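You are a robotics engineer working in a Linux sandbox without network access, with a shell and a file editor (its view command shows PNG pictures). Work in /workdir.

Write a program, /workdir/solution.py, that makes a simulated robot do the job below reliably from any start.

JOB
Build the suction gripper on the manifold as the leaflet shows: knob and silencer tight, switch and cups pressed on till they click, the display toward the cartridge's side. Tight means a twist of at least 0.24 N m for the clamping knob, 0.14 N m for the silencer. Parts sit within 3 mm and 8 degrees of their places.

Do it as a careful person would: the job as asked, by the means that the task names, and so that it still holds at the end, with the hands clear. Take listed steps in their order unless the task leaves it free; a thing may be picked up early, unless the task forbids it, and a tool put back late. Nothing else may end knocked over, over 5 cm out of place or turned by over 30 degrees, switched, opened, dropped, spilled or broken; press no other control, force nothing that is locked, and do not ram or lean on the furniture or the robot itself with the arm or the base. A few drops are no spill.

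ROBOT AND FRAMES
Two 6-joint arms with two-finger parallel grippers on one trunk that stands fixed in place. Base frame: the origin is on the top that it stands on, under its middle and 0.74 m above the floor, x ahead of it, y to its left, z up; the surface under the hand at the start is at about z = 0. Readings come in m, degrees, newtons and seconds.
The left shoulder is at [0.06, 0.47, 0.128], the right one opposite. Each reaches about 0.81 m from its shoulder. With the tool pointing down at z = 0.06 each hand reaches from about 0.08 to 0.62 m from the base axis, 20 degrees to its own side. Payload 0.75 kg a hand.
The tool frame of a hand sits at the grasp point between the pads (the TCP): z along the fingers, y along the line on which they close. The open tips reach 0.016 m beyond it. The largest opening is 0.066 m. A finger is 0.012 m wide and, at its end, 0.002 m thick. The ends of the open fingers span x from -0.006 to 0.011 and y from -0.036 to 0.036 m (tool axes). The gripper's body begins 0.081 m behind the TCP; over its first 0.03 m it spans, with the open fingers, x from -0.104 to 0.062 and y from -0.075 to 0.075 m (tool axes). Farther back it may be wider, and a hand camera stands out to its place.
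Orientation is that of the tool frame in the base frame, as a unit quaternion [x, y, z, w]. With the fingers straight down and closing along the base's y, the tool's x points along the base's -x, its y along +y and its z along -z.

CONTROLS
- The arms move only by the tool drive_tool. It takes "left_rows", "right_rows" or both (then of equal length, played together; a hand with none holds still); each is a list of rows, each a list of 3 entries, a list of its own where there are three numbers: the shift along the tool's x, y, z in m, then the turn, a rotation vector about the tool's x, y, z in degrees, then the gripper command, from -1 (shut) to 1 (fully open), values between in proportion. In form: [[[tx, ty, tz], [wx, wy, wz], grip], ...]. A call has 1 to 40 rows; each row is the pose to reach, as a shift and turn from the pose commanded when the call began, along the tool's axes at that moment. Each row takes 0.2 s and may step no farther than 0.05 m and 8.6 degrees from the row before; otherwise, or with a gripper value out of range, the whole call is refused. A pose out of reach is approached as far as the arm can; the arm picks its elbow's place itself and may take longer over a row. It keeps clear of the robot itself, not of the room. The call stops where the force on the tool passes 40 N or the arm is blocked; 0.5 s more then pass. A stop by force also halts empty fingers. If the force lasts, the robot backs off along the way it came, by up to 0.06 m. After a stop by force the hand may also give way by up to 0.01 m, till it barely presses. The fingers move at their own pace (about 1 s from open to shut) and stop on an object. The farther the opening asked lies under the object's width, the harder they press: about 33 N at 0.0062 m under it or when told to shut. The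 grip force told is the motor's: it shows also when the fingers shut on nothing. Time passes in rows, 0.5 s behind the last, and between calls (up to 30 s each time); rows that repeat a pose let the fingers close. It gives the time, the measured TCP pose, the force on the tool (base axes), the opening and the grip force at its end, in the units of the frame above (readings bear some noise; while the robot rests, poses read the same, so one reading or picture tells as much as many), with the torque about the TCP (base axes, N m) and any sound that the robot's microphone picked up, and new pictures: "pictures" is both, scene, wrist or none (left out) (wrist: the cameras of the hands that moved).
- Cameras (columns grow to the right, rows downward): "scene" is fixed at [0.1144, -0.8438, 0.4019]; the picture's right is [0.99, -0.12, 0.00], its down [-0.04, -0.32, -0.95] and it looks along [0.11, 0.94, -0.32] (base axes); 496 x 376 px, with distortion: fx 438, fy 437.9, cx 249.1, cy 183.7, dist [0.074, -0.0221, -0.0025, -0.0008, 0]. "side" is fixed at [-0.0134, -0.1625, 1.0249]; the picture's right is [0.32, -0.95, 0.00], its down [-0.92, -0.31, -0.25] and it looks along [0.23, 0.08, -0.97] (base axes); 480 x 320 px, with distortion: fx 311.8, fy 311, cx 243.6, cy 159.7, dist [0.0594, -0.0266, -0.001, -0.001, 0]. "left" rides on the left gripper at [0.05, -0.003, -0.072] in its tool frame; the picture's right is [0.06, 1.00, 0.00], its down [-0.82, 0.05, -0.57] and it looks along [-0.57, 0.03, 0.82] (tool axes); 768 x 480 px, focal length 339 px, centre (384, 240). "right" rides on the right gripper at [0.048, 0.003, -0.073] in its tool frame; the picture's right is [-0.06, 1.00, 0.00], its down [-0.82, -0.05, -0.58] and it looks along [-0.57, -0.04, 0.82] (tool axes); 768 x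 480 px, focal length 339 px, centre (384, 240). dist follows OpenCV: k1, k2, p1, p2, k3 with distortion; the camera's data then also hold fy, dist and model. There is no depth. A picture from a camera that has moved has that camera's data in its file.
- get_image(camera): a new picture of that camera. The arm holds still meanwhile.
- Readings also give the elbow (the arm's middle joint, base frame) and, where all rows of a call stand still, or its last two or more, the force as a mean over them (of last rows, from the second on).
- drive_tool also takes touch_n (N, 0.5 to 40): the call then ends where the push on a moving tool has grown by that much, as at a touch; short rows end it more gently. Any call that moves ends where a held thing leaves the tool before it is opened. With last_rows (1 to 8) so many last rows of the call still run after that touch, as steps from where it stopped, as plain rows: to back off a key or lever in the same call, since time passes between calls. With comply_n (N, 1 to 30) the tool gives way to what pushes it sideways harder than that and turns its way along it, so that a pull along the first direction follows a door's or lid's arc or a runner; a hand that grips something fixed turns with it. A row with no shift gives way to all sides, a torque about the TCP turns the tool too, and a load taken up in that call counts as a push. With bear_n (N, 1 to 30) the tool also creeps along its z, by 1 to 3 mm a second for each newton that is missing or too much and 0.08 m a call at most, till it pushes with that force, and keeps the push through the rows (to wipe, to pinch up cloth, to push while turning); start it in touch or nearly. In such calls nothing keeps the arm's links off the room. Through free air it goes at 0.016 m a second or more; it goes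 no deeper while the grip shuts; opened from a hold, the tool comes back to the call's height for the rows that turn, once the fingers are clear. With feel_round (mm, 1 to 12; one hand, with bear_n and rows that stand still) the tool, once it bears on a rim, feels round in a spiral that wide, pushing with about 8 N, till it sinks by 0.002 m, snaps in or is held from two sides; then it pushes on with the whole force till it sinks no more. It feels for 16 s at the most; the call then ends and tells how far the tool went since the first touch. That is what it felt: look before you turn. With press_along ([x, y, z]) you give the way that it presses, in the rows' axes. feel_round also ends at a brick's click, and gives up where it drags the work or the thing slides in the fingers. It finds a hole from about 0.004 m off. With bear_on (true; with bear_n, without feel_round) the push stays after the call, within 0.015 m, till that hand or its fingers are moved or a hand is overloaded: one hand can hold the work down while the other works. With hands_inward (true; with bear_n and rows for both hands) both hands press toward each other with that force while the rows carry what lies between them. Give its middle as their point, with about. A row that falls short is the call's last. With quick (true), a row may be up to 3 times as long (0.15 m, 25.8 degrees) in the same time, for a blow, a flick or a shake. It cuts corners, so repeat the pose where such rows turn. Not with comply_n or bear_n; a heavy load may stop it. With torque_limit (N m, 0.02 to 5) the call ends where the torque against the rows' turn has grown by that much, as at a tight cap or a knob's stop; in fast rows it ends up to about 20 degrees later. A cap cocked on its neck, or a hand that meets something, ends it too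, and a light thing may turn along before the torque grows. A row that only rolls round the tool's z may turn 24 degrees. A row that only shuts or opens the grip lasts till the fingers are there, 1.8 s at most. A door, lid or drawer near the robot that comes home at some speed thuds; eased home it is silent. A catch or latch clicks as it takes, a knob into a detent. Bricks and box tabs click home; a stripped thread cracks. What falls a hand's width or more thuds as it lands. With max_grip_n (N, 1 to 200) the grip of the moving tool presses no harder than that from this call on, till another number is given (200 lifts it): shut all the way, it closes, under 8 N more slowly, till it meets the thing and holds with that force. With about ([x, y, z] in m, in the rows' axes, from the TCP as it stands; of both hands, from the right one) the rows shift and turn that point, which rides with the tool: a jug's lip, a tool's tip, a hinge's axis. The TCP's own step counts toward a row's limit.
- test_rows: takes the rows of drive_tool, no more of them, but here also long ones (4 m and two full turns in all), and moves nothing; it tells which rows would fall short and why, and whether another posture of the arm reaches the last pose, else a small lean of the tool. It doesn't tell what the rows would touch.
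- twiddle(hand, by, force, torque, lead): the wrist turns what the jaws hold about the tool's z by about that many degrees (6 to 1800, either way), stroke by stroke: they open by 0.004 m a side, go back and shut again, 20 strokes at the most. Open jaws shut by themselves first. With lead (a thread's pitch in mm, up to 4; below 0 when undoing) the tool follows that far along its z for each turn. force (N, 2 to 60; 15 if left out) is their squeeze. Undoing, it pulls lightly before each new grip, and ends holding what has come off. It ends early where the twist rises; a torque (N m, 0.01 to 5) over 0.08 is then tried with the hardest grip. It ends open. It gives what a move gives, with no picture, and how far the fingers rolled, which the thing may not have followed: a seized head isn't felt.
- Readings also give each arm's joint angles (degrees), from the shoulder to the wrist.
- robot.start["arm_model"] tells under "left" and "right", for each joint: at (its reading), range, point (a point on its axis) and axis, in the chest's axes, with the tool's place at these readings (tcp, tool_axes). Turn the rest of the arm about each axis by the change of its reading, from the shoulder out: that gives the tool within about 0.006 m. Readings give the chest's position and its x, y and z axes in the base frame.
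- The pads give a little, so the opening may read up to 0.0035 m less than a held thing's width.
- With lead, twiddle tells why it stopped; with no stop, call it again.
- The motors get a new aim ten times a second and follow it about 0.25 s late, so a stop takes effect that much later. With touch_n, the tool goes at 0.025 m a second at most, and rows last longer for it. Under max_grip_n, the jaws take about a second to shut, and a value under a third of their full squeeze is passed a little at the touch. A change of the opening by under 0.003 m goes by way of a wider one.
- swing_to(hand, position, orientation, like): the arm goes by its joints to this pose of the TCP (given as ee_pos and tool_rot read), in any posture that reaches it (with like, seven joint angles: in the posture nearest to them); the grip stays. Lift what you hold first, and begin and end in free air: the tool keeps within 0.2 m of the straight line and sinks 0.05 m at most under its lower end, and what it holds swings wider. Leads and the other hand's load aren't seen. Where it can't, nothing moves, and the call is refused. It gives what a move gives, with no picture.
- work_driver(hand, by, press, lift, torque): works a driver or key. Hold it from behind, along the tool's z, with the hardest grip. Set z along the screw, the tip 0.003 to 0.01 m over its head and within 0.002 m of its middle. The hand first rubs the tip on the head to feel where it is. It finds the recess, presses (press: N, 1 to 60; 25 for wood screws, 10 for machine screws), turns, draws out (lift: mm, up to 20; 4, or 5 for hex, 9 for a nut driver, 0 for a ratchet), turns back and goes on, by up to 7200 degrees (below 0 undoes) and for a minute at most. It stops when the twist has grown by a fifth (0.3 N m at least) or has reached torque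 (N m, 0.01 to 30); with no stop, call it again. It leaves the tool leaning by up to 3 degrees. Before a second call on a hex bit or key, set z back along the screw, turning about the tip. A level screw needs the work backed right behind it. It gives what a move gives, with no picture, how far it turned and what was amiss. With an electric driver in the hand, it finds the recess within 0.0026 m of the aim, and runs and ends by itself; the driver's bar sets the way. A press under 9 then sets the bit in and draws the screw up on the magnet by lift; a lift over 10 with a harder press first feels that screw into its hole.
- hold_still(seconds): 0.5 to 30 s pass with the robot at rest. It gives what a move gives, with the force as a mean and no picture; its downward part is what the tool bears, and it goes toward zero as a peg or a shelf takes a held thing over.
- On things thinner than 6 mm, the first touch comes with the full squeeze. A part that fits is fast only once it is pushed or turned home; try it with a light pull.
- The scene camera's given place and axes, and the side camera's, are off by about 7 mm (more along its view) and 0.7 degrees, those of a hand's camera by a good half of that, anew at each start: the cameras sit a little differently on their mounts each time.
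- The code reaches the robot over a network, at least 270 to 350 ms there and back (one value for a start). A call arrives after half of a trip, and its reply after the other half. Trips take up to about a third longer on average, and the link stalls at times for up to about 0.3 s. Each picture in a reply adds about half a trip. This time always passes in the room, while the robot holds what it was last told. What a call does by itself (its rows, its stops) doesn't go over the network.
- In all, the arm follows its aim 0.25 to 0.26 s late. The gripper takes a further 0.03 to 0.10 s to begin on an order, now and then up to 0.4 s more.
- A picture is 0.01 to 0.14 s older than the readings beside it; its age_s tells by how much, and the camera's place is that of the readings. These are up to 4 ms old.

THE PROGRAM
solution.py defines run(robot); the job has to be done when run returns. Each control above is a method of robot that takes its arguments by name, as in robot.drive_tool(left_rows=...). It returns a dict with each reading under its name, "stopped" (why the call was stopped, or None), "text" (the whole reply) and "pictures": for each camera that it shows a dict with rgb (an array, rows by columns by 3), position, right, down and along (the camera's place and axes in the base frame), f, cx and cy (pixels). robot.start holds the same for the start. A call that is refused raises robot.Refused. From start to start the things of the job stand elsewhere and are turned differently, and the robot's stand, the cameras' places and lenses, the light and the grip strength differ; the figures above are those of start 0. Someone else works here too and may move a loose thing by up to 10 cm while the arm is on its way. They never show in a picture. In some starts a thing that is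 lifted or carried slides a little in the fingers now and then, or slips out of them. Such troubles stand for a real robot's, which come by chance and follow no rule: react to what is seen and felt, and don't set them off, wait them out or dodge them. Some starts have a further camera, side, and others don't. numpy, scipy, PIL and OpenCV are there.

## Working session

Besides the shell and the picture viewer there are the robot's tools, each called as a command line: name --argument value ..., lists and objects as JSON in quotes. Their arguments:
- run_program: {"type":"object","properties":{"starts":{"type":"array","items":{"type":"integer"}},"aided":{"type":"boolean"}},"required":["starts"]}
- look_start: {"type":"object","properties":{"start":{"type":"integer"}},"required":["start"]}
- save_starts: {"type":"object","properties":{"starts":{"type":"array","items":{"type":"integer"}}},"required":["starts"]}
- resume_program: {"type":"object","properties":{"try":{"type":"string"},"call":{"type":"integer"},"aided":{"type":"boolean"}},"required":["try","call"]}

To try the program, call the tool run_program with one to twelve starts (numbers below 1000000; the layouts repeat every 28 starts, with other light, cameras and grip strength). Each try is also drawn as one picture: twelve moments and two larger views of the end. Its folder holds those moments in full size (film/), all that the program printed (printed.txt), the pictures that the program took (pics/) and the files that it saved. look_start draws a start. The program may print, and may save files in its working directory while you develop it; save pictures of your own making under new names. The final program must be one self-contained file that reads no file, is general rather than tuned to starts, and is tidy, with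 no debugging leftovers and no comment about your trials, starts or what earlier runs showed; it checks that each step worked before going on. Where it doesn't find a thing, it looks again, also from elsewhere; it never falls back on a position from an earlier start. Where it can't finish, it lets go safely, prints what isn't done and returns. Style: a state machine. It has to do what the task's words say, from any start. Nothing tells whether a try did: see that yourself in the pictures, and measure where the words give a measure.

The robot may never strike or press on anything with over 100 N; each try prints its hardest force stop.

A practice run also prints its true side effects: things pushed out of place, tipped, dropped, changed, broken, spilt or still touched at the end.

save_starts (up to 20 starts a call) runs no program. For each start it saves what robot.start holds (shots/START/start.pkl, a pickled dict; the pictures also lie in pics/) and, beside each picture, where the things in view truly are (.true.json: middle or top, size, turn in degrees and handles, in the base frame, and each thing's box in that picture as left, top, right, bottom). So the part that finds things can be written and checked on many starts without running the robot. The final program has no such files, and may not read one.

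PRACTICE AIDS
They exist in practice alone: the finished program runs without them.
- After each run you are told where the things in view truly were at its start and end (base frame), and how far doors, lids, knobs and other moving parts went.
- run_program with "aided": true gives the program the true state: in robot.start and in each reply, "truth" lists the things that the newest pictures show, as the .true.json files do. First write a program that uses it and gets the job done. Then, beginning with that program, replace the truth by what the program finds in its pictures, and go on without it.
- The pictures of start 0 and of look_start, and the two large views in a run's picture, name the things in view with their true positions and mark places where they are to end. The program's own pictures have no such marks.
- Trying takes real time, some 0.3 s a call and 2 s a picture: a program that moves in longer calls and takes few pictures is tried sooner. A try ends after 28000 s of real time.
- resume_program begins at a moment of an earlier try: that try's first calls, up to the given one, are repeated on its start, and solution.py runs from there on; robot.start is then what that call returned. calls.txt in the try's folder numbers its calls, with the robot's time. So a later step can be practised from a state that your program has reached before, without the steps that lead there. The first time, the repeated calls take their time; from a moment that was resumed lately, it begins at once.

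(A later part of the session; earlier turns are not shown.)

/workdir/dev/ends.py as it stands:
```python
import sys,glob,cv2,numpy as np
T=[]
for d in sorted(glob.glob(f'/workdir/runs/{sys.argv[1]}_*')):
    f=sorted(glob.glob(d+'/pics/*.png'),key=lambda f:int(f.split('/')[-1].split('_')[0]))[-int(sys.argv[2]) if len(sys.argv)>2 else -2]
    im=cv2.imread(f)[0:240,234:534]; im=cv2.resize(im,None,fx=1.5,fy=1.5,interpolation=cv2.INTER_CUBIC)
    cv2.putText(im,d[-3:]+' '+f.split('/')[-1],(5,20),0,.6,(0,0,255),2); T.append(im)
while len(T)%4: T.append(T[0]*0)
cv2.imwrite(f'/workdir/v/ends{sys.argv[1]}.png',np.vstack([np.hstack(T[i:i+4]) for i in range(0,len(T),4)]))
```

run_program --starts '[147,148,149,150,151,152,153,154,155,156,157,158]'

```text
start 147: the program ran to its end; ended at 1383 s after 723 calls; force stops 0; side effects: none; picture: runs/029_start147/film.png
truly, at the start (base frame, m): ejector cartridge middle [0.1, 0.11, 0.01], turned 120.0 degrees; cross plate middle [0.378, 0.254, 0.006], turned -97.0 degrees; spring plunger middle [0.398, -0.032, 0.025], turned -45.0 degrees; spring plunger middle [0.392, -0.087, 0.025], turned 13.0 degrees; spring plunger middle [0.265, -0.003, 0.025], turned 150.0 degrees; spring plunger middle [0.357, -0.094, 0.025], turned 170.0 degrees; clamping knob middle [0.104, 0.189, 0.014], turned 89.0 degrees; silencer middle [0.254, -0.052, 0.033], turned -91.0 degrees; vacuum switch middle [0.306, 0.397, 0.022], turned -59.0 degrees; suction cup middle [0.418, -0.161, 0.013], turned -25.0 degrees; suction cup middle [0.001, -0.222, 0.013], turned 11.0 degrees; suction cup middle [0.162, -0.156, 0.013], turned 147.0 degrees; suction cup middle [0.129, -0.264, 0.013], turned 167.0 degrees; plunger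 holder middle [0.29, -0.24, 0.008], turned -90.0 degrees; fittings holder middle [0.19, 0.235, 0.012], turned -90.0 degrees; leaflet middle [0.586, -0.081, 0.133], turned -92.0 degrees
truly, at the end (base frame, m): ejector cartridge middle [0.31, 0.0, 0.039], turned -90.0 degrees; cross plate middle [0.33, 0.0, 0.064], turned -136.0 degrees; spring plunger middle [0.377, -0.049, 0.082], turned -29.0 degrees; spring plunger middle [0.282, 0.048, 0.082], turned -62.0 degrees; spring plunger middle [0.379, 0.047, 0.082], turned 104.0 degrees; spring plunger middle [0.281, -0.048, 0.082], turned 109.0 degrees; clamping knob middle [0.33, 0.0, 0.084], turned 61.0 degrees; silencer middle [0.33, -0.053, 0.083], turned -88.0 degrees; vacuum switch middle [0.33, 0.053, 0.071], turned -90.0 degrees; suction cup middle [0.282, 0.048, 0.112], turned 3.0 degrees; suction cup middle [0.379, 0.047, 0.112], turned -35.0 degrees; suction cup middle [0.377, -0.049, 0.112], turned 118.0 degrees; suction cup middle [0.281, -0.048, 0.112], turned 121.0 degrees; plunger holder middle [0.29, -0.24, 0.008], turned -90.0 degrees; fittings holder middle [0.19, 0.235, 0.012], turned -90.0 degrees
Setback: the switch did not find its way in.

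start 148: the program ran to its end; ended at 1505 s after 760 calls; force stops 0; side effects: none; picture: runs/029_start148/film.png
truly, at the start (base frame, m): ejector cartridge middle [0.302, 0.102, 0.01], turned 129.0 degrees; cross plate middle [0.35, 0.186, 0.006], turned -1.0 degrees; spring plunger middle [0.138, 0.061, 0.025], turned -13.0 degrees; spring plunger middle [0.283, -0.108, 0.025], turned 8.0 degrees; spring plunger middle [0.167, -0.064, 0.025], turned 34.0 degrees; spring plunger middle [0.383, -0.151, 0.025], turned 30.0 degrees; clamping knob middle [0.213, 0.019, 0.014], turned -163.0 degrees; silencer middle [0.143, 0.117, 0.033], turned -32.0 degrees; vacuum switch middle [0.068, 0.102, 0.022], turned 160.0 degrees; suction cup middle [0.061, -0.146, 0.013], turned -95.0 degrees; suction cup middle [0.416, 0.053, 0.013], turned -58.0 degrees; suction cup middle [0.237, -0.049, 0.013], turned -160.0 degrees; suction cup middle [0.194, -0.265, 0.013], turned -33.0 degrees; plunger holder middle [0.29, -0.24, 0.008], turned -90.0 degrees; leaflet middle [0.579, -0.109, 0.133], turned -84.0 degrees; fittings holder middle [0.19, 0.235, 0.012], turned -90.0 degrees
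truly, at the end (base frame, m): ejector cartridge middle [0.31, 0.0, 0.039], turned 90.0 degrees; cross plate middle [0.33, 0.0, 0.064], turned -45.0 degrees; spring plunger middle [0.282, 0.048, 0.082], turned 15.0 degrees; spring plunger middle [0.378, -0.048, 0.082], turned -22.0 degrees; spring plunger middle [0.379, 0.048, 0.082], turned 62.0 degrees; spring plunger middle [0.282, -0.048, 0.082], turned 15.0 degrees; clamping knob middle [0.33, 0.0, 0.084], turned 170.0 degrees; silencer middle [0.33, -0.053, 0.083], turned -47.0 degrees; vacuum switch middle [0.33, 0.053, 0.071], turned -90.0 degrees; suction cup middle [0.378, -0.048, 0.112], turned -141.0 degrees; suction cup middle [0.282, -0.048, 0.112], turned 13.0 degrees; suction cup middle [0.379, 0.048, 0.112], turned -131.0 degrees; suction cup middle [0.282, 0.048, 0.112], turned -33.0 degrees; plunger holder middle [0.29, -0.24, 0.008], turned -90.0 degrees; fittings holder middle [0.19, 0.235, 0.012], turned -90.0 degrees; leaflet middle [0.579, -0.109, 0.133], turned -84.0 degrees
Setback: the switch did not find its way in.
Setback: stopped in row 11 (right hand): the held thing left the tool; the commanded pose is now the measured one.
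Setback: the cup is not where it was.

start 149: the program ran to its end; ended at 1305 s after 684 calls; force stops 0; side effects: none; picture: runs/029_start149/film.png
truly, at the start (base frame, m): ejector cartridge middle [0.207, 0.14, 0.01], turned -138.0 degrees; cross plate middle [0.505, 0.32, 0.006], turned -167.0 degrees; spring plunger middle [0.325, 0.135, 0.025], turned 125.0 degrees; spring plunger middle [0.193, 0.027, 0.025], turned -78.0 degrees; spring plunger middle [0.364, -0.354, 0.025], turned 29.0 degrees; spring plunger middle [0.317, -0.065, 0.025], turned -101.0 degrees; clamping knob middle [0.275, 0.048, 0.014], turned 122.0 degrees; silencer middle [0.12, 0.276, 0.033], turned -134.0 degrees; vacuum switch middle [0.308, 0.357, 0.022], turned 145.0 degrees; suction cup middle [0.464, -0.027, 0.013], turned 95.0 degrees; suction cup middle [0.464, -0.15, 0.013], turned -152.0 degrees; suction cup middle [0.405, -0.133, 0.013], turned 77.0 degrees; suction cup middle [0.123, -0.201, 0.013], turned 46.0 degrees; plunger holder middle [0.34, -0.19, 0.008], turned -90.0 degrees; fittings holder middle [0.24, 0.285, 0.012], turned -90.0 degrees; leaflet middle [0.617, -0.007, 0.133], turned -94.0 degrees
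truly, at the end (base frame, m): ejector cartridge middle [0.36, 0.05, 0.039], turned -90.0 degrees; cross plate middle [0.38, 0.05, 0.064], turned 135.0 degrees; spring plunger middle [0.332, 0.098, 0.082], turned 108.0 degrees; spring plunger middle [0.428, 0.098, 0.082], turned -50.0 degrees; spring plunger middle [0.332, 0.002, 0.082], turned 44.0 degrees; spring plunger middle [0.428, 0.002, 0.082], turned -146.0 degrees; clamping knob middle [0.38, 0.05, 0.084], turned 120.0 degrees; silencer middle [0.38, -0.003, 0.083], turned 113.0 degrees; vacuum switch middle [0.38, 0.103, 0.071], turned -90.0 degrees; suction cup middle [0.332, 0.002, 0.112], turned 51.0 degrees; suction cup middle [0.332, 0.098, 0.112], turned -137.0 degrees; suction cup middle [0.428, 0.002, 0.112], turned 92.0 degrees; suction cup middle [0.428, 0.098, 0.112], turned 91.0 degrees; fittings holder middle [0.24, 0.285, 0.012], turned -90.0 degrees; plunger holder middle [0.34, -0.19, 0.008], turned -90.0 degrees
Setback: the switch did not find its way in.

start 150: the program ran to its end; ended at 1349 s after 727 calls; force stops 0; side effects: none; picture: runs/029_start150/film.png
truly, at the start (base frame, m): ejector cartridge middle [0.239, 0.274, 0.01], turned -79.0 degrees; cross plate middle [0.315, 0.181, 0.006], turned -64.0 degrees; spring plunger middle [0.316, -0.266, 0.025], turned -87.0 degrees; spring plunger middle [0.336, -0.096, 0.025], turned 146.0 degrees; spring plunger middle [0.14, -0.045, 0.025], turned -50.0 degrees; spring plunger middle [0.3, 0.043, 0.025], turned -144.0 degrees; clamping knob middle [0.132, -0.211, 0.014], turned 82.0 degrees; silencer middle [-0.044, 0.205, 0.033], turned -44.0 degrees; vacuum switch middle [0.256, 0.071,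 0.014], turned -14.0 degrees; suction cup middle [0.387, -0.163, 0.013], turned 145.0 degrees; suction cup middle [0.189, -0.05, 0.013], turned 176.0 degrees; suction cup middle [0.317, -0.412, 0.013], turned 90.0 degrees; suction cup middle [0.199, -0.133, 0.013], turned 108.0 degrees; leaflet middle [0.545, -0.043, 0.133], turned -89.0 degrees; plunger holder middle [0.24, -0.29, 0.008], turned -90.0 degrees; fittings holder middle [0.14, 0.185, 0.012], turned -90.0 degrees
truly, at the end (base frame, m): ejector cartridge middle [0.26, -0.05, 0.039], turned -90.0 degrees; cross plate middle [0.28, -0.05, 0.064], turned -45.0 degrees; spring plunger middle [0.328, -0.002, 0.082], turned -87.0 degrees; spring plunger middle [0.328, -0.098, 0.082], turned 160.0 degrees; spring plunger middle [0.232, -0.002, 0.082], turned -63.0 degrees; spring plunger middle [0.232, -0.098, 0.082], turned -99.0 degrees; clamping knob middle [0.28, -0.05, 0.084], turned 54.0 degrees; silencer middle [0.28, -0.103, 0.083], turned -29.0 degrees; vacuum switch middle [0.28, 0.003, 0.071], turned -90.0 degrees; suction cup middle [0.232, -0.098, 0.112], turned 102.0 degrees; suction cup middle [0.328, -0.002, 0.112], turned 145.0 degrees; suction cup middle [0.328, -0.098, 0.112], turned 121.0 degrees; suction cup middle [0.232, -0.002, 0.112], turned 123.0 degrees; plunger holder middle [0.24, -0.29, 0.008], turned -90.0 degrees; fittings holder middle [0.14, 0.185, 0.012], turned -90.0 degrees

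start 151: the program ran to its end; ended at 1282 s after 709 calls; force stops 0; side effects: none; picture: runs/029_start151/film.png
truly, at the start (base frame, m): ejector cartridge middle [0.301, 0.135, 0.01], turned -76.0 degrees; cross plate middle [0.384, 0.251, 0.006], turned -3.0 degrees; spring plunger middle [0.229, -0.237, 0.025], turned 0.0 degrees; spring plunger middle [0.431, -0.085, 0.025], turned 88.0 degrees; spring plunger middle [0.31, -0.334, 0.025], turned 17.0 degrees; spring plunger middle [0.359, -0.065, 0.025], turned 80.0 degrees; clamping knob middle [0.412, -0.154, 0.014], turned -117.0 degrees; silencer middle [0.333, 0.389, 0.033], turned -7.0 degrees; vacuum switch middle [0.176, 0.07, 0.022], turned -73.0 degrees; suction cup middle [0.208, 0.01, 0.013], turned 167.0 degrees; suction cup middle [0.291, -0.004, 0.013], turned -165.0 degrees; suction cup middle [0.102, 0.022, 0.013], turned -120.0 degrees; suction cup middle [0.224, -0.154, 0.013], turned -175.0 degrees; plunger holder middle [0.34, -0.19, 0.008], turned -90.0 degrees; leaflet middle [0.602, 0.146, 0.133], turned -96.0 degrees; fittings holder middle [0.24, 0.285, 0.012], turned -90.0 degrees
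truly, at the end (base frame, m): ejector cartridge middle [0.36, 0.05, 0.039], turned -90.0 degrees; cross plate middle [0.38, 0.05, 0.064], turned -45.0 degrees; spring plunger middle [0.332, 0.002, 0.082], turned -15.0 degrees; spring plunger middle [0.428, 0.002, 0.082], turned 58.0 degrees; spring plunger middle [0.332, 0.098, 0.082], turned 47.0 degrees; spring plunger middle [0.428, 0.098, 0.082], turned 79.0 degrees; clamping knob middle [0.38, 0.05, 0.084], turned -72.0 degrees; silencer middle [0.38, -0.003, 0.083], turned -53.0 degrees; vacuum switch middle [0.38, 0.103, 0.071], turned -90.0 degrees; suction cup middle [0.332, 0.098, 0.112], turned -177.0 degrees; suction cup middle [0.428, 0.098, 0.112], turned 180.0 degrees; suction cup middle [0.332, 0.002, 0.112], turned -15.0 degrees; suction cup middle [0.428, 0.002, 0.112], turned 170.0 degrees; fittings holder middle [0.24, 0.285, 0.012], turned -90.0 degrees; plunger holder middle [0.34, -0.19, 0.008], turned -90.0 degrees; leaflet middle [0.602, 0.146, 0.133], turned -96.0 degrees

start 152: the program ran to its end; ended at 1355 s after 734 calls; force stops 0; side effects: none; picture: runs/029_start152/film.png
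truly, at the start (base frame, m): ejector cartridge middle [0.386, 0.273, 0.01], turned -163.0 degrees; cross plate middle [0.412, 0.202, 0.006], turned 60.0 degrees; spring plunger middle [0.435, -0.033, 0.025], turned 156.0 degrees; spring plunger middle [0.165, 0.08, 0.025], turned -149.0 degrees; spring plunger middle [0.279, 0.008, 0.025], turned -102.0 degrees; spring plunger middle [0.242, -0.138, 0.025], turned 143.0 degrees; clamping knob middle [0.159, 0.015, 0.014], turned 154.0 degrees; silencer middle [0.195, 0.374, 0.033], turned 155.0 degrees; vacuum switch middle [0.255, 0.073, 0.022], turned 147.0 degrees; suction cup middle [0.311, -0.1, 0.013], turned -49.0 degrees; suction cup middle [0.438, -0.121, 0.013], turned -172.0 degrees; suction cup middle [0.072, -0.182, 0.013], turned 51.0 degrees; suction cup middle [0.357, -0.421, 0.013], turned 7.0 degrees; plunger holder middle [0.34, -0.24, 0.008], turned -90.0 degrees; fittings holder middle [0.24, 0.235, 0.012], turned -90.0 degrees; leaflet middle [0.643, 0.058, 0.133], turned -89.0 degrees
truly, at the end (base frame, m): ejector cartridge middle [0.36, 0.0, 0.039], turned 90.0 degrees; cross plate middle [0.38, 0.001, 0.064], turned 45.0 degrees; spring plunger middle [0.428, 0.049, 0.082], turned -99.0 degrees; spring plunger middle [0.332, -0.048, 0.082], turned 166.0 degrees; spring plunger middle [0.332, 0.049, 0.082], turned -87.0 degrees; spring plunger middle [0.428, -0.047, 0.082], turned 112.0 degrees; clamping knob middle [0.38, 0.0, 0.084], turned 125.0 degrees; silencer middle [0.38, -0.053, 0.083], turned 65.0 degrees; vacuum switch middle [0.38, 0.053, 0.071], turned -90.0 degrees; suction cup middle [0.428, 0.049, 0.112], turned -48.0 degrees; suction cup middle [0.332, -0.048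, 0.112], turned 172.0 degrees; suction cup middle [0.428, -0.047, 0.112], turned 5.0 degrees; suction cup middle [0.332, 0.049, 0.112], turned 50.0 degrees; plunger holder middle [0.34, -0.24, 0.008], turned -90.0 degrees; fittings holder middle [0.24, 0.235, 0.012], turned -90.0 degrees
Setback: the switch did not find its way in.
Setback: the switch did not find its way in.

start 153: the program ran to its end; ended at 1403 s after 772 calls; force stops 0; side effects: none; picture: runs/029_start153/film.png
truly, at the start (base frame, m): ejector cartridge middle [0.254, -0.137, 0.01], turned 178.0 degrees; cross plate middle [0.494, 0.17, 0.006], turned 95.0 degrees; spring plunger middle [0.204, -0.066, 0.025], turned -51.0 degrees; spring plunger middle [0.222, 0.042, 0.025], turned -168.0 degrees; spring plunger middle [0.178, -0.219, 0.025], turned -109.0 degrees; spring plunger middle [0.504, -0.075, 0.025], turned 112.0 degrees; clamping knob middle [0.345, -0.016, 0.014], turned 176.0 degrees; silencer middle [0.283, 0.032, 0.033], turned 13.0 degrees; vacuum switch middle [0.196, -0.005, 0.022], turned -158.0 degrees; suction cup middle [0.329, -0.157, 0.013], turned -179.0 degrees; suction cup middle [0.1, -0.312, 0.013], turned 116.0 degrees; suction cup middle [0.296, -0.407, 0.013], turned 6.0 degrees; suction cup middle [0.495, -0.27, 0.013], turned -59.0 degrees; plunger holder middle [0.39, -0.24, 0.008], turned -90.0 degrees; fittings holder middle [0.29, 0.235, 0.012], turned -90.0 degrees
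truly, at the end (base frame, m): ejector cartridge middle [0.41, 0.0, 0.039], turned -90.0 degrees; cross plate middle [0.43, 0.0, 0.064], turned 47.0 degrees; spring plunger middle [0.476, 0.05, 0.082], turned -1.0 degrees; spring plunger middle [0.38, 0.046, 0.082], turned -152.0 degrees; spring plunger middle [0.48, -0.046, 0.082], turned -152.0 degrees; spring plunger middle [0.384, -0.05, 0.082], turned 24.0 degrees; clamping knob middle [0.43, 0.0, 0.084], turned 120.0 degrees; silencer middle [0.43, -0.053, 0.083], turned -129.0 degrees; vacuum switch middle [0.43, 0.053, 0.071], turned -90.0 degrees; suction cup middle [0.48, -0.046, 0.112], turned -177.0 degrees; suction cup middle [0.384, -0.05, 0.112], turned 14.0 degrees; suction cup middle [0.38, 0.046, 0.112], turned 83.0 degrees; suction cup middle [0.476, 0.05, 0.112], turned -54.0 degrees; plunger holder middle [0.39, -0.24, 0.008], turned -90.0 degrees; fittings holder middle [0.29, 0.235, 0.012], turned -90.0 degrees

start 154: the program ran to its end; ended at 1335 s after 701 calls; force stops 0; side effects: none; picture: runs/029_start154/film.png
truly, at the start (base frame, m): ejector cartridge middle [0.319, 0.305, 0.01], turned 177.0 degrees; cross plate middle [0.417, 0.342, 0.006], turned 113.0 degrees; spring plunger middle [0.254, -0.256, 0.025], turned 17.0 degrees; spring plunger middle [0.265, -0.144, 0.025], turned -69.0 degrees; spring plunger middle [0.417, -0.172, 0.025], turned 19.0 degrees; spring plunger middle [0.21, -0.078, 0.025], turned -179.0 degrees; clamping knob middle [0.181, 0.044, 0.014], turned -23.0 degrees; silencer middle [0.283, 0.152, 0.033], turned 52.0 degrees; vacuum switch middle [0.276, 0.06, 0.022], turned 44.0 degrees; suction cup middle [0.45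, 0.003, 0.013], turned 73.0 degrees; suction cup middle [0.148, -0.159, 0.013], turned 91.0 degrees; suction cup middle [0.507, -0.076, 0.013], turned 117.0 degrees; suction cup middle [0.21, -0.169, 0.013], turned 115.0 degrees; plunger holder middle [0.34, -0.09, 0.008], turned -90.0 degrees; fittings holder middle [0.24, 0.385, 0.012], turned -90.0 degrees; leaflet middle [0.655, 0.118, 0.133], turned -92.0 degrees
truly, at the end (base frame, m): ejector cartridge middle [0.359, 0.15, 0.039], turned 90.0 degrees; cross plate middle [0.38, 0.15, 0.064], turned 44.0 degrees; spring plunger middle [0.331, 0.103, 0.082], turned 15.0 degrees; spring plunger middle [0.427, 0.101, 0.082], turned -130.0 degrees; spring plunger middle [0.333, 0.199, 0.082], turned 68.0 degrees; spring plunger middle [0.429, 0.197, 0.082], turned -134.0 degrees; clamping knob middle [0.38, 0.15, 0.084], turned -5.0 degrees; silencer middle [0.38, 0.097, 0.083], turned 54.0 degrees; vacuum switch middle [0.38, 0.203, 0.071], turned -90.0 degrees; suction cup middle [0.429, 0.197, 0.112], turned 117.0 degrees; suction cup middle [0.427, 0.101, 0.112], turned 137.0 degrees; suction cup middle [0.331, 0.103, 0.112], turned 117.0 degrees; suction cup middle [0.333, 0.199, 0.112], turned 145.0 degrees; fittings holder middle [0.24, 0.385, 0.012], turned -90.0 degrees; plunger holder middle [0.34, -0.09, 0.008], turned -90.0 degrees
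Setback: the switch did not find its way in.
Setback: the plunger did not find its way in.
Setback: the cup is not where it was.

start 155: the program ran to its end; ended at 1273 s after 661 calls; force stops 0; side effects: none; picture: runs/029_start155/film.png
truly, at the start (base frame, m): ejector cartridge middle [0.484, 0.219, 0.01], turned -116.0 degrees; cross plate middle [0.422, 0.385, 0.006], turned 179.0 degrees; spring plunger middle [0.38, 0.278, 0.025], turned -151.0 degrees; spring plunger middle [0.134, -0.203, 0.025], turned 27.0 degrees; spring plunger middle [0.241, -0.137, 0.025], turned 33.0 degrees; spring plunger middle [0.247, 0.074, 0.025], turned -171.0 degrees; clamping knob middle [0.447, 0.028, 0.014], turned -89.0 degrees; silencer middle [0.256, 0.204, 0.033], turned 65.0 degrees; vacuum switch middle [0.33, 0.034, 0.022], turned 165.0 degrees; suction cup middle [0.425, -0.173, 0.013], turned 34.0 degrees; suction cup middle [0.127, 0.161, 0.013], turned -52.0 degrees; suction cup middle [0.336, -0.229, 0.013], turned -22.0 degrees; suction cup middle [0.1, -0.025, 0.013], turned -176.0 degrees; plunger holder middle [0.34, -0.09, 0.008], turned -90.0 degrees; leaflet middle [0.648, 0.166, 0.133], turned -92.0 degrees; fittings holder middle [0.24, 0.385, 0.012], turned -90.0 degrees
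truly, at the end (base frame, m): ejector cartridge middle [0.36, 0.15, 0.039], turned -90.0 degrees; cross plate middle [0.38, 0.15, 0.064], turned 135.0 degrees; spring plunger middle [0.428, 0.198, 0.082], turned -151.0 degrees; spring plunger middle [0.332, 0.102, 0.082], turned -16.0 degrees; spring plunger middle [0.332, 0.199, 0.082], turned 61.0 degrees; spring plunger middle [0.427, 0.102, 0.082], turned -126.0 degrees; clamping knob middle [0.38, 0.15, 0.084], turned -86.0 degrees; silencer middle [0.38, 0.097, 0.083], turned 50.0 degrees; vacuum switch middle [0.38, 0.203, 0.071], turned -90.0 degrees; suction cup middle [0.332, 0.199, 0.112], turned 30.0 degrees; suction cup middle [0.428, 0.198, 0.112], turned -7.0 degrees; suction cup middle [0.332, 0.102, 0.112], turned -37.0 degrees; suction cup middle [0.427, 0.102, 0.112], turned -25.0 degrees; fittings holder middle [0.24, 0.385, 0.012], turned -90.0 degrees; leaflet middle [0.648, 0.166, 0.133], turned -92.0 degrees; plunger holder middle [0.34, -0.09, 0.008], turned -90.0 degrees
Setback: stopped in row 11 (left hand): the held thing left the tool; the commanded pose is now the measured one.

start 156: the program ran to its end; ended at 1218 s after 643 calls; force stops 0; side effects: none; picture: runs/029_start156/film.png
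truly, at the start (base frame, m): ejector cartridge middle [0.244, 0.251, 0.01], turned -144.0 degrees; cross plate middle [0.45, 0.185, 0.006], turned 87.0 degrees; spring plunger middle [0.267, -0.391, 0.025], turned 90.0 degrees; spring plunger middle [0.153, -0.125, 0.025], turned -48.0 degrees; spring plunger middle [0.538, 0.001, 0.025], turned -159.0 degrees; spring plunger middle [0.223, -0.148, 0.025], turned -75.0 degrees; clamping knob middle [0.168, -0.241, 0.014], turned 74.0 degrees; silencer middle [0.204, -0.004, 0.033], turned 137.0 degrees; vacuum switch middle [0.249, -0.062, 0.022], turned -109.0 degrees; suction cup middle [0.517, -0.151, 0.013], turned 104.0 degrees; suction cup middle [0.225, -0.347, 0.013], turned 102.0 degrees; suction cup middle [0.381, -0.493, 0.013], turned 84.0 degrees; suction cup middle [0.302, -0.2, 0.013], turned 102.0 degrees; plunger holder middle [0.39, -0.34, 0.008], turned -90.0 degrees; fittings holder middle [0.29, 0.135, 0.012], turned -90.0 degrees; leaflet middle [0.682, -0.11, 0.133], turned -93.0 degrees
truly, at the end (base frame, m): ejector cartridge middle [0.41, -0.1, 0.039], turned -90.0 degrees; cross plate middle [0.43, -0.1, 0.064], turned -135.0 degrees; spring plunger middle [0.381, -0.053, 0.082], turned 122.0 degrees; spring plunger middle [0.478, -0.148, 0.082], turned -93.0 degrees; spring plunger middle [0.383, -0.149, 0.082], turned -172.0 degrees; spring plunger middle [0.478, -0.052, 0.082], turned -89.0 degrees; clamping knob middle [0.43, -0.1, 0.084], turned 47.0 degrees; silencer middle [0.43, -0.153, 0.083], turned 108.0 degrees; vacuum switch middle [0.43, -0.047, 0.071], turned -90.0 degrees; suction cup middle [0.381, -0.053, 0.112], turned 51.0 degrees; suction cup middle [0.383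, -0.149, 0.112], turned -17.0 degrees; suction cup middle [0.478, -0.148, 0.112], turned 114.0 degrees; suction cup middle [0.478, -0.052, 0.112], turned 103.0 degrees; plunger holder middle [0.39, -0.34, 0.008], turned -90.0 degrees; fittings holder middle [0.29, 0.135, 0.012], turned -90.0 degrees
Setback: the cup is not where it was.

start 157: the program ran to its end; ended at 1269 s after 668 calls; force stops 0; side effects: none; picture: runs/029_start157/film.png
truly, at the start (base frame, m): ejector cartridge middle [0.395, 0.213, 0.022], turned -117.0 degrees; cross plate middle [0.421, 0.214, 0.006], turned 92.0 degrees; spring plunger middle [0.399, -0.126, 0.025], turned 115.0 degrees; spring plunger middle [0.48, 0.088, 0.025], turned -5.0 degrees; spring plunger middle [0.261, -0.013, 0.025], turned 171.0 degrees; spring plunger middle [0.233, -0.322, 0.025], turned 101.0 degrees; clamping knob middle [0.411, -0.391, 0.014], turned 41.0 degrees; silencer middle [0.309, 0.075, 0.033], turned 166.0 degrees; vacuum switch middle [0.246, 0.123, 0.022], turned 170.0 degrees; suction cup middle [0.482, -0.097, 0.013], turned -17.0 degrees; suction cup middle [0.217, -0.095, 0.013], turned 176.0 degrees; suction cup middle [0.113, 0.0, 0.013], turned -160.0 degrees; suction cup middle [0.228, -0.25, 0.013], turned 78.0 degrees; plunger holder middle [0.34, -0.24, 0.008], turned -90.0 degrees; fittings holder middle [0.24, 0.235, 0.012], turned -90.0 degrees; leaflet middle [0.643, -0.004, 0.133], turned -94.0 degrees
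truly, at the end (base frame, m): ejector cartridge middle [0.36, 0.0, 0.039], turned -90.0 degrees; cross plate middle [0.38, 0.0, 0.064], turned 45.0 degrees; spring plunger middle [0.427, -0.048, 0.082], turned 101.0 degrees; spring plunger middle [0.331, 0.048, 0.082], turned -5.0 degrees; spring plunger middle [0.427, 0.048, 0.082], turned -155.0 degrees; spring plunger middle [0.331, -0.048, 0.082], turned 56.0 degrees; clamping knob middle [0.38, 0.0, 0.084], turned 74.0 degrees; silencer middle [0.38, -0.053, 0.083], turned 122.0 degrees; vacuum switch middle [0.38, 0.053, 0.071], turned -90.0 degrees; suction cup middle [0.331, 0.048, 0.112], turned -46.0 degrees; suction cup middle [0.427, 0.048, 0.112], turned -152.0 degrees; suction cup middle [0.331, -0.048, 0.112], turned -53.0 degrees; suction cup middle [0.427, -0.048, 0.112], turned 78.0 degrees; plunger holder middle [0.34, -0.24, 0.008], turned -90.0 degrees; fittings holder middle [0.24, 0.235, 0.012], turned -90.0 degrees

start 158: the program ran to its end; ended at 1256 s after 693 calls; force stops 0; side effects: none; picture: runs/029_start158/film.png
truly, at the start (base frame, m): ejector cartridge middle [0.339, 0.352, 0.015], turned -103.0 degrees; cross plate middle [0.382, 0.402, 0.006], turned 91.0 degrees; spring plunger middle [0.259, -0.065, 0.025], turned -109.0 degrees; spring plunger middle [0.461, 0.014, 0.025], turned -24.0 degrees; spring plunger middle [0.397, -0.102, 0.025], turned -8.0 degrees; spring plunger middle [0.332, 0.043, 0.025], turned 167.0 degrees; clamping knob middle [0.454, 0.15, 0.014], turned -102.0 degrees; silencer middle [0.126, 0.227, 0.033], turned -144.0 degrees; vacuum switch middle [0.403, 0.249, 0.022], turned 159.0 degrees; suction cup middle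 [0.23, 0.261, 0.013], turned 140.0 degrees; suction cup middle [0.127, -0.116, 0.013], turned -145.0 degrees; suction cup middle [0.223, -0.305, 0.013], turned 130.0 degrees; suction cup middle [0.222, -0.015, 0.013], turned 5.0 degrees; fittings holder middle [0.24, 0.385, 0.012], turned -90.0 degrees; leaflet middle [0.608, 0.228, 0.133], turned -95.0 degrees; plunger holder middle [0.34, -0.09, 0.008], turned -90.0 degrees
truly, at the end (base frame, m): ejector cartridge middle [0.36, 0.15, 0.039], turned -90.0 degrees; cross plate middle [0.38, 0.15, 0.064], turned 45.0 degrees; spring plunger middle [0.429, 0.198, 0.082], turned -65.0 degrees; spring plunger middle [0.332, 0.198, 0.082], turned -84.0 degrees; spring plunger middle [0.332, 0.102, 0.082], turned -9.0 degrees; spring plunger middle [0.428, 0.102, 0.082], turned -134.0 degrees; clamping knob middle [0.38, 0.15, 0.084], turned -17.0 degrees; silencer middle [0.38, 0.097, 0.083], turned 165.0 degrees; vacuum switch middle [0.38, 0.203, 0.071], turned -91.0 degrees; suction cup middle [0.428, 0.102, 0.112], turned 153.0 degrees; suction cup middle [0.429, 0.198, 0.112], turned -86.0 degrees; suction cup middle [0.332, 0.102, 0.112], turned -142.0 degrees; suction cup middle [0.332, 0.198, 0.112], turned 33.0 degrees; fittings holder middle [0.24, 0.385, 0.012], turned -90.0 degrees; leaflet middle [0.608, 0.228, 0.133], turned -95.0 degrees; plunger holder middle [0.34, -0.09, 0.008], turned -90.0 degrees
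```

```bash
cd /workdir; cat dev/ins.py; python3 dev/ins.py 025 switch | cut -c1-200 | head -90; grep -c "SETBACK the switch did not find" runs/01[579]_*/dbg.txt runs/02[157]_*/dbg.txt | grep -v ":0"; python3 dev/ends.py 029
```

```text
import sys,glob,re,numpy as np
kind=sys.argv[2]
for d in sorted(glob.glob(f'/workdir/runs/{sys.argv[1]}*')):
    k='';o=None
    for l in open(d+'/dbg.txt'):
        if 'STATE' in l: k=l.split()[4] if len(l.split())>4 else ''
        if k!=kind: continue
        m=re.match(r'\[(\d+) \d+s\] (aligned|pushed|wiggled|slid|eased|let go|centred)[^\[]*\[([^\]]*)\]',l)
        if m:
            v=np.array(m[3].split(),float)
            if m[2]=='aligned':
                if o: print(o)
                o=d.split('start')[1]+':'+m[1]
            o=(o or '')+' %s%.1f/%.1f'%(m[2][0],np.hypot(*v[:2]),v[2])
        elif 'snap' in l and o: o+=' SNAP'
        elif 'SETBACK' in l and o: o+=' FAIL'
    if o: print(o)
116:392 a0.4/13.1 p0.3/7.7 w0.5/7.3 w1.4/1.2 SNAP p1.8/0.4 e1.8/0.3 l1.9/0.3
 e2.2/0.0 l2.2/0.0
118:403 a0.8/12.9 p0.9/8.0 w0.4/7.3 w1.0/6.6 w1.2/0.6 SNAP p1.2/0.2 e1.5/-0.3 l1.4/-0.2
119:426 a0.8/12.3 p2.0/7.6 SNAP w2.3/0.2 p2.2/0.2 e2.3/0.3 l2.3/0.3
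120:485 a0.5/10.9 p0.2/8.1 w0.4/7.7 SNAP w0.8/1.1 p0.8/1.1 e0.8/1.1 l0.8/1.2
121:437 a0.4/12.4 p1.4/1.5 SNAP p0.9/-0.2 e1.0/-0.1 l0.7/-0.1
 e0.3/0.3 l0.4/0.2
122:483 a0.2/12.8 p0.7/8.5 SNAP w2.2/0.6 p2.2/0.6 e2.2/0.7 l2.5/0.9
123:412 a0.4/13.0 p1.8/7.1 w1.9/1.1 p1.9/1.1 SNAP p2.0/0.1 e2.0/0.2 l1.7/0.3
124:446 a1.2/11.8
124:449 a1.0/12.2 p1.0/7.8 SNAP w1.5/0.6 p1.6/0.6 e1.6/0.6 l2.7/0.7
126:371 a0.4/11.0 p1.2/1.9 SNAP p1.4/0.8 e1.4/1.0 l1.4/1.0
129:434 a0.4/14.0 p1.2/7.5 SNAP w1.1/-0.2 p1.1/-0.3 e1.2/-0.2 l1.2/-0.2
130:408 a1.0/12.8
130:410 a0.1/13.0 p1.0/7.0 w0.7/6.5 w0.7/1.1 p0.8/0.6 SNAP p1.0/-0.6 e0.9/-0.6 l0.9/-0.6
 e0.7/1.8 l0.7/1.4
162:395 a2.0/11.2
162:401 a0.6/12.1 p1.2/7.5 SNAP w2.4/0.4 p2.5/0.3 e2.5/0.4 l2.3/0.4
runs/017_start68/dbg.txt:1
runs/021_start127/dbg.txt:1
```

View /workdir/v/ends029.png

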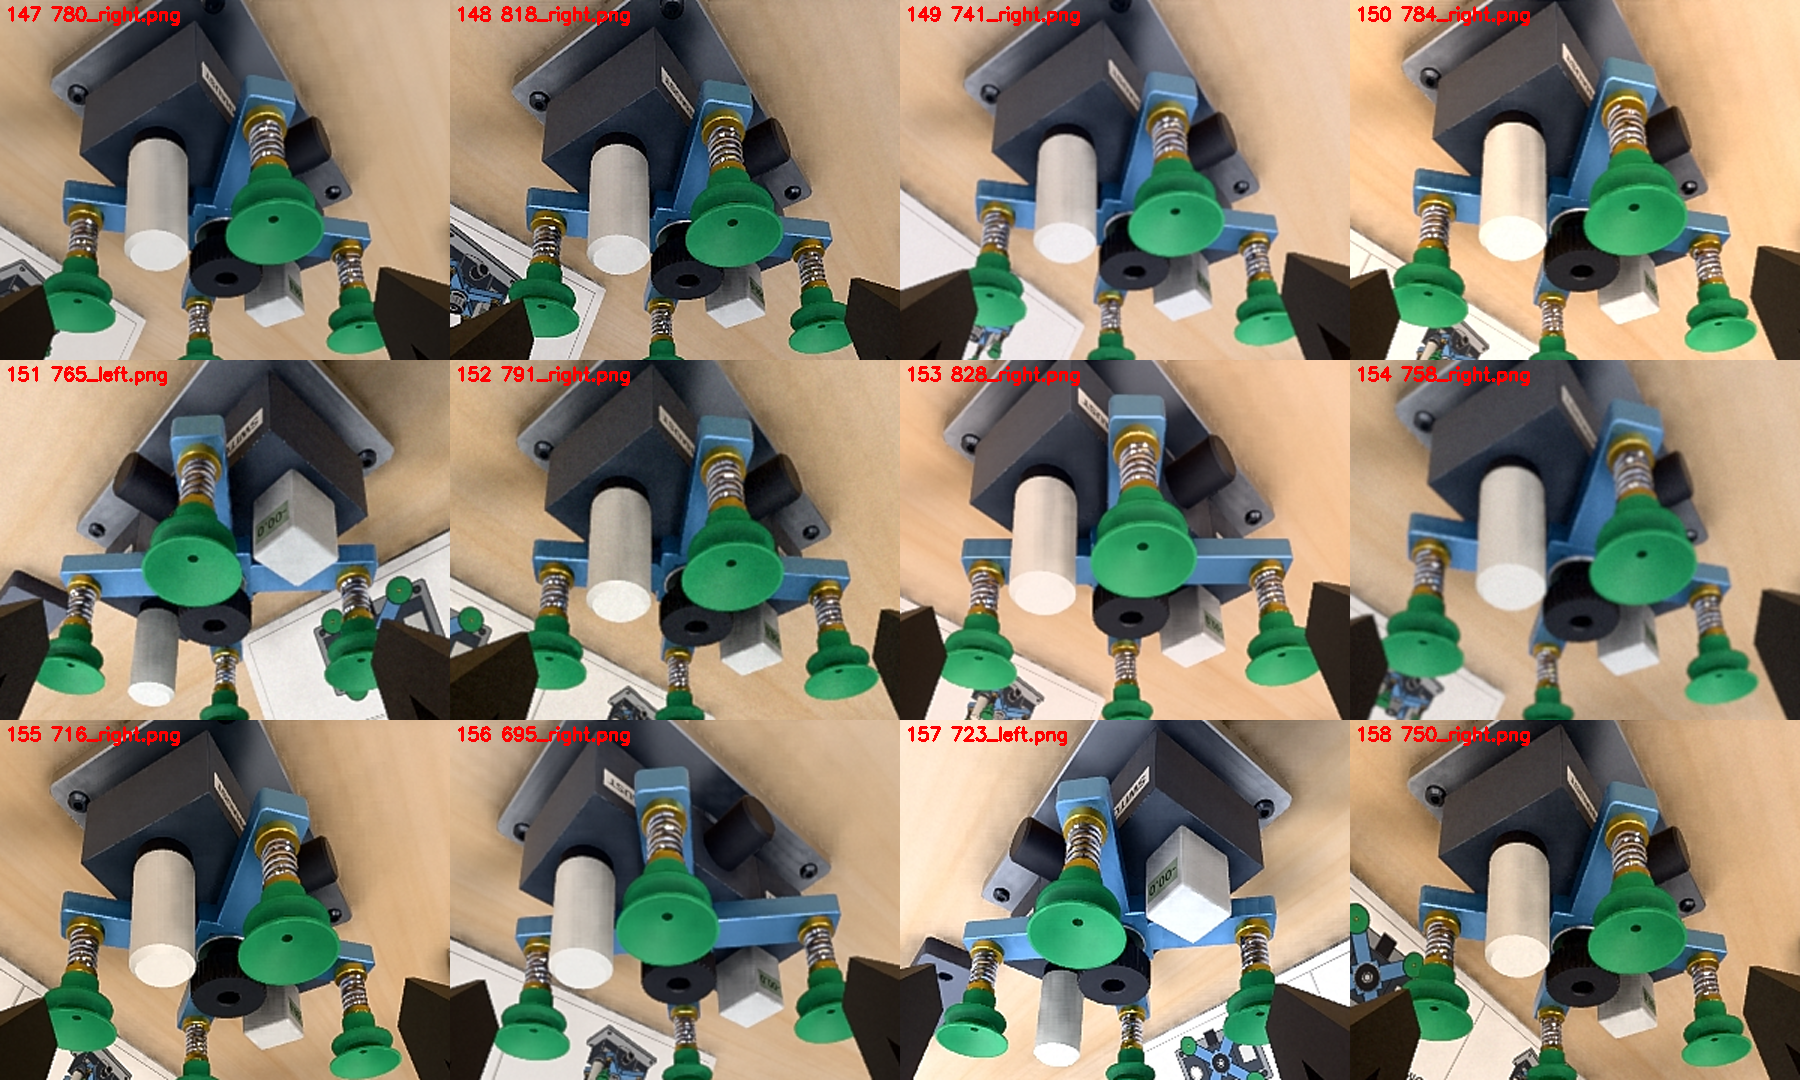

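```bash
cd /workdir && cat dev/harness.py | cut -c1-220; python3 dev/build.py
```

```text
import re, pickle as _pk, time as _time, traceback as _tb
np.set_printoptions(precision=2, suppress=True, linewidth=220)
_S = {'log': None, 'notes': None, 'txt': None, 't': 0, 't0': _time.time()}
class _Log:
    def __init__(s, robot):
        s._r = robot; s.start = robot.start; s.Refused = robot.Refused; s._f = open('log.pkl', 'wb'); s._n = -1; s.truth = robot.start.get('truth')
        s._put('start', {}, robot.start)
    def _put(s, name, kw, r):
        q = dict(r); s._n += 1; _S['t'] = r.get('time', _S['t']); s.truth = r.get('truth') or s.truth
        q['pictures'] = {c: {**{k: v for k, v in p.items() if k != 'rgb'}, 'png': cv2.imencode('.png', p['rgb'])[1]} for c, p in (r.get('pictures') or {}).items()}
        _pk.dump((s._n, name, kw, q), s._f); s._f.flush()
        ex = [l for l in r['text'].split('\n') if not re.match(r'(time|left_|right_|chest|left joints|right joints|taken|every row|stops so far)', l)]
        if ex: say('   >>', name, ' | '.join(ex)[:330])
    def __getattr__(s, name):
        fn = getattr(s._r, name)
        def call(**kw):
            try: r = fn(**kw)
            except s.Refused as e: say('REFUSED', name, e); raise
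            s._put(name, kw, r); return r
        return call
def say(*a):
    if _S['txt']: print('[%d %.0fs]' % (_S['log']._n if _S['log'] else 0, _S['t']), *[round(float(x), 2) if isinstance(x, (float, np.floating)) else x for x in a], file=_S['txt'], flush=True)
def note(kind, **kw):
    if _S['notes']: _pk.dump((_S['log']._n, kind, kw), _S['notes']); _S['notes'].flush()
def true_things(word): return [t for t in (_S['log'].truth or []) if word in t['name'] and 'holder' not in t['name']] if _S['log'] else []
def _wrap(fn):
    def run(robot):
        _S['txt'] = open('dbg.txt', 'w'); _S['notes'] = open('notes.pkl', 'wb'); _S['log'] = _Log(robot); _S['t0'] = _time.time()
        try: fn(_S['log'])
        except Exception: say(_tb.format_exc()[-900:]); print(_tb.format_exc()[-200:])
        say('real', _time.time() - _S['t0'], 'cpu', _time.process_time())
    return run
import io as _io, zlib as _zl
class _P(_pk.Pickler):
    def persistent_id(s, o):
        if isinstance(o, Kind): return ('k', KINDS.index(o))
        if isinstance(o, (_Log, View)): return ('robot', 0)
        if isinstance(o, type) and o in (Job, Arm, Kinematics, Scene, Planner, Calibration, Thing, Move, Shape, Piece): return ('g', o.__name__)
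class _U(_pk.Unpickler):
    def persistent_load(s, p): return KINDS[p[1]] if p[0] == 'k' else globals()[p[1]] if p[0] == 'g' else _S['log']
def checkpoint(job, state):
    job.__dict__.pop('first', None)
    say('STATE', state.__name__, job.move and job.move.kind.name)
    b = _io.BytesIO(); _P(b).dump(job); note('state', name=state.__name__, job=_zl.compress(b.getvalue(), 1))
def thaw(blob): return _U(_io.BytesIO(_zl.decompress(blob))).load()
def _offset(scene):
    m = np.round((scene.manifold[:2, 3] - (30, 0)) / 50) * 50 + (30, 0)
    return shift(*m) @ inverse(scene.manifold)
def TRUE_COMPARE(scene):
    say('THINGS', ' '.join('%s(%.0f,%.0f,%.0f|%.0f)' % (t.kind.name[:3], *apply(_offset(scene), t.middle), angle_between(t.pose[:3, 2], Z_AXIS)) for t in scene.loose()), 'missing', [k.name for k in scene.missing()])
def TRUE_REPORT(scene, thing):
    T = true_things(thing.kind.name)
    if not T: return
    pose = _offset(scene) @ (scene.seat(thing.kind, thing.seat) if thing.seat is not None else thing.pose); mid = apply(pose, thing.kind.shape.middle)
    t = min(T, key=lambda t: length(np.array(t['centre']) * 1000 - mid))
    say('TRUTH' if thing.seat is not None else '  truth', thing.kind.name, (np.array(t['centre']) * 1000 - mid).round(1), 'yaw', t['yaw'], 'tilt', t.get('tilt', 0), 'mine', angle_between(pose[:3, 2], Z_AXIS))
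2046 lines
```

run_program --starts '[147,149,152,154]'

```text
start 147: the program ran to its end; ended at 1404 s after 742 calls; force stops 0; side effects: none; picture: runs/030_start147/film.png
truly, at the start (base frame, m): ejector cartridge middle [0.1, 0.11, 0.01], turned 120.0 degrees; cross plate middle [0.378, 0.254, 0.006], turned -97.0 degrees; spring plunger middle [0.398, -0.032, 0.025], turned -45.0 degrees; spring plunger middle [0.392, -0.087, 0.025], turned 13.0 degrees; spring plunger middle [0.265, -0.003, 0.025], turned 150.0 degrees; spring plunger middle [0.357, -0.094, 0.025], turned 170.0 degrees; clamping knob middle [0.104, 0.189, 0.014], turned 89.0 degrees; silencer middle [0.254, -0.052, 0.033], turned -91.0 degrees; vacuum switch middle [0.306, 0.397, 0.022], turned -59.0 degrees; suction cup middle [0.418, -0.161, 0.013], turned -25.0 degrees; suction cup middle [0.001, -0.222, 0.013], turned 11.0 degrees; suction cup middle [0.162, -0.156, 0.013], turned 147.0 degrees; suction cup middle [0.129, -0.264, 0.013], turned 167.0 degrees; plunger holder middle [0.29, -0.24, 0.008], turned -90.0 degrees; fittings holder middle [0.19, 0.235, 0.012], turned -90.0 degrees; leaflet middle [0.586, -0.081, 0.133], turned -92.0 degrees
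truly, at the end (base frame, m): ejector cartridge middle [0.31, 0.0, 0.039], turned -90.0 degrees; cross plate middle [0.33, 0.0, 0.064], turned -135.0 degrees; spring plunger middle [0.378, -0.048, 0.082], turned -30.0 degrees; spring plunger middle [0.282, 0.048, 0.082], turned -77.0 degrees; spring plunger middle [0.378, 0.048, 0.082], turned 90.0 degrees; spring plunger middle [0.282, -0.048, 0.082], turned 110.0 degrees; clamping knob middle [0.33, 0.0, 0.084], turned 47.0 degrees; silencer middle [0.33, -0.053, 0.083], turned -108.0 degrees; vacuum switch middle [0.33, 0.053, 0.071], turned -90.0 degrees; suction cup middle [0.282, 0.048, 0.112], turned -10.0 degrees; suction cup middle [0.378, 0.048, 0.112], turned -34.0 degrees; suction cup middle [0.378, -0.048, 0.112], turned 119.0 degrees; suction cup middle [0.282, -0.048, 0.112], turned 121.0 degrees; plunger holder middle [0.29, -0.24, 0.008], turned -90.0 degrees; fittings holder middle [0.19, 0.235, 0.012], turned -90.0 degrees
Setback: the switch did not find its way in.
Setback: the switch did not find its way in.

start 149: the program ran to its end; ended at 1305 s after 701 calls; force stops 0; side effects: none; picture: runs/030_start149/film.png
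truly, at the start (base frame, m): ejector cartridge middle [0.207, 0.14, 0.01], turned -138.0 degrees; cross plate middle [0.505, 0.32, 0.006], turned -167.0 degrees; spring plunger middle [0.325, 0.135, 0.025], turned 125.0 degrees; spring plunger middle [0.193, 0.027, 0.025], turned -78.0 degrees; spring plunger middle [0.364, -0.354, 0.025], turned 29.0 degrees; spring plunger middle [0.317, -0.065, 0.025], turned -101.0 degrees; clamping knob middle [0.275, 0.048, 0.014], turned 122.0 degrees; silencer middle [0.12, 0.276, 0.033], turned -134.0 degrees; vacuum switch middle [0.308, 0.357, 0.022], turned 145.0 degrees; suction cup middle [0.464, -0.027, 0.013], turned 95.0 degrees; suction cup middle [0.464, -0.15, 0.013], turned -152.0 degrees; suction cup middle [0.405, -0.133, 0.013], turned 77.0 degrees; suction cup middle [0.123, -0.201, 0.013], turned 46.0 degrees; plunger holder middle [0.34, -0.19, 0.008], turned -90.0 degrees; fittings holder middle [0.24, 0.285, 0.012], turned -90.0 degrees; leaflet middle [0.617, -0.007, 0.133], turned -94.0 degrees
truly, at the end (base frame, m): ejector cartridge middle [0.36, 0.05, 0.039], turned -90.0 degrees; cross plate middle [0.38, 0.05, 0.064], turned 135.0 degrees; spring plunger middle [0.332, 0.098, 0.082], turned 124.0 degrees; spring plunger middle [0.428, 0.098, 0.082], turned -54.0 degrees; spring plunger middle [0.428, 0.002, 0.082], turned 29.0 degrees; spring plunger middle [0.332, 0.002, 0.082], turned -116.0 degrees; clamping knob middle [0.38, 0.05, 0.084], turned 140.0 degrees; silencer middle [0.38, -0.003, 0.083], turned -119.0 degrees; vacuum switch middle [0.38, 0.103, 0.071], turned -90.0 degrees; suction cup middle [0.332, 0.002, 0.112], turned 53.0 degrees; suction cup middle [0.332, 0.098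, 0.112], turned -137.0 degrees; suction cup middle [0.428, 0.002, 0.112], turned 76.0 degrees; suction cup middle [0.428, 0.098, 0.112], turned 90.0 degrees; fittings holder middle [0.24, 0.285, 0.012], turned -90.0 degrees; plunger holder middle [0.34, -0.19, 0.008], turned -90.0 degrees

start 152: the program ran to its end; ended at 1286 s after 689 calls; force stops 0; side effects: none; picture: runs/030_start152/film.png
truly, at the start (base frame, m): ejector cartridge middle [0.386, 0.273, 0.01], turned -163.0 degrees; cross plate middle [0.412, 0.202, 0.006], turned 60.0 degrees; spring plunger middle [0.435, -0.033, 0.025], turned 156.0 degrees; spring plunger middle [0.165, 0.08, 0.025], turned -149.0 degrees; spring plunger middle [0.279, 0.008, 0.025], turned -102.0 degrees; spring plunger middle [0.242, -0.138, 0.025], turned 143.0 degrees; clamping knob middle [0.159, 0.015, 0.014], turned 154.0 degrees; silencer middle [0.195, 0.374, 0.033], turned 155.0 degrees; vacuum switch middle [0.255, 0.073, 0.022], turned 147.0 degrees; suction cup middle [0.311, -0.1, 0.013], turned -49.0 degrees; suction cup middle [0.438, -0.121, 0.013], turned -172.0 degrees; suction cup middle [0.072, -0.182, 0.013], turned 51.0 degrees; suction cup middle [0.357, -0.421, 0.013], turned 7.0 degrees; plunger holder middle [0.34, -0.24, 0.008], turned -90.0 degrees; fittings holder middle [0.24, 0.235, 0.012], turned -90.0 degrees; leaflet middle [0.643, 0.058, 0.133], turned -89.0 degrees
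truly, at the end (base frame, m): ejector cartridge middle [0.36, 0.0, 0.039], turned 90.0 degrees; cross plate middle [0.38, 0.0, 0.064], turned 45.0 degrees; spring plunger middle [0.428, 0.049, 0.082], turned -84.0 degrees; spring plunger middle [0.332, -0.048, 0.082], turned 166.0 degrees; spring plunger middle [0.332, 0.049, 0.082], turned -87.0 degrees; spring plunger middle [0.428, -0.047, 0.082], turned 112.0 degrees; clamping knob middle [0.38, 0.0, 0.084], turned 125.0 degrees; silencer middle [0.38, -0.053, 0.083], turned 49.0 degrees; vacuum switch middle [0.38, 0.053, 0.071], turned -90.0 degrees; suction cup middle [0.428, 0.049, 0.112], turned -48.0 degrees; suction cup middle [0.332, -0.048, 0.112], turned 173.0 degrees; suction cup middle [0.332, 0.049, 0.112], turned 20.0 degrees; suction cup middle [0.428, -0.047, 0.112], turned 36.0 degrees; plunger holder middle [0.34, -0.24, 0.008], turned -90.0 degrees; fittings holder middle [0.24, 0.235, 0.012], turned -90.0 degrees

start 154: the program ran to its end; ended at 1255 s after 657 calls; force stops 0; side effects: none; picture: runs/030_start154/film.png
truly, at the start (base frame, m): ejector cartridge middle [0.319, 0.305, 0.01], turned 177.0 degrees; cross plate middle [0.417, 0.342, 0.006], turned 113.0 degrees; spring plunger middle [0.254, -0.256, 0.025], turned 17.0 degrees; spring plunger middle [0.265, -0.144, 0.025], turned -69.0 degrees; spring plunger middle [0.417, -0.172, 0.025], turned 19.0 degrees; spring plunger middle [0.21, -0.078, 0.025], turned -179.0 degrees; clamping knob middle [0.181, 0.044, 0.014], turned -23.0 degrees; silencer middle [0.283, 0.152, 0.033], turned 52.0 degrees; vacuum switch middle [0.276, 0.06, 0.022], turned 44.0 degrees; suction cup middle [0.45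, 0.003, 0.013], turned 73.0 degrees; suction cup middle [0.148, -0.159, 0.013], turned 91.0 degrees; suction cup middle [0.507, -0.076, 0.013], turned 117.0 degrees; suction cup middle [0.21, -0.169, 0.013], turned 115.0 degrees; plunger holder middle [0.34, -0.09, 0.008], turned -90.0 degrees; fittings holder middle [0.24, 0.385, 0.012], turned -90.0 degrees; leaflet middle [0.655, 0.118, 0.133], turned -92.0 degrees
truly, at the end (base frame, m): ejector cartridge middle [0.36, 0.15, 0.039], turned 91.0 degrees; cross plate middle [0.38, 0.15, 0.064], turned 44.0 degrees; spring plunger middle [0.331, 0.102, 0.082], turned 17.0 degrees; spring plunger middle [0.427, 0.101, 0.082], turned 8.0 degrees; spring plunger middle [0.333, 0.199, 0.082], turned 66.0 degrees; spring plunger middle [0.429, 0.197, 0.082], turned -134.0 degrees; clamping knob middle [0.38, 0.15, 0.084], turned -5.0 degrees; silencer middle [0.38, 0.097, 0.083], turned -46.0 degrees; vacuum switch middle [0.38, 0.203, 0.071], turned -90.0 degrees; suction cup middle [0.429, 0.197, 0.112], turned 118.0 degrees; suction cup middle [0.427, 0.101, 0.112], turned 152.0 degrees; suction cup middle [0.331, 0.102, 0.112], turned 117.0 degrees; suction cup middle [0.333, 0.199, 0.112], turned 145.0 degrees; fittings holder middle [0.24, 0.385, 0.012], turned -90.0 degrees; plunger holder middle [0.34, -0.09, 0.008], turned -90.0 degrees
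```

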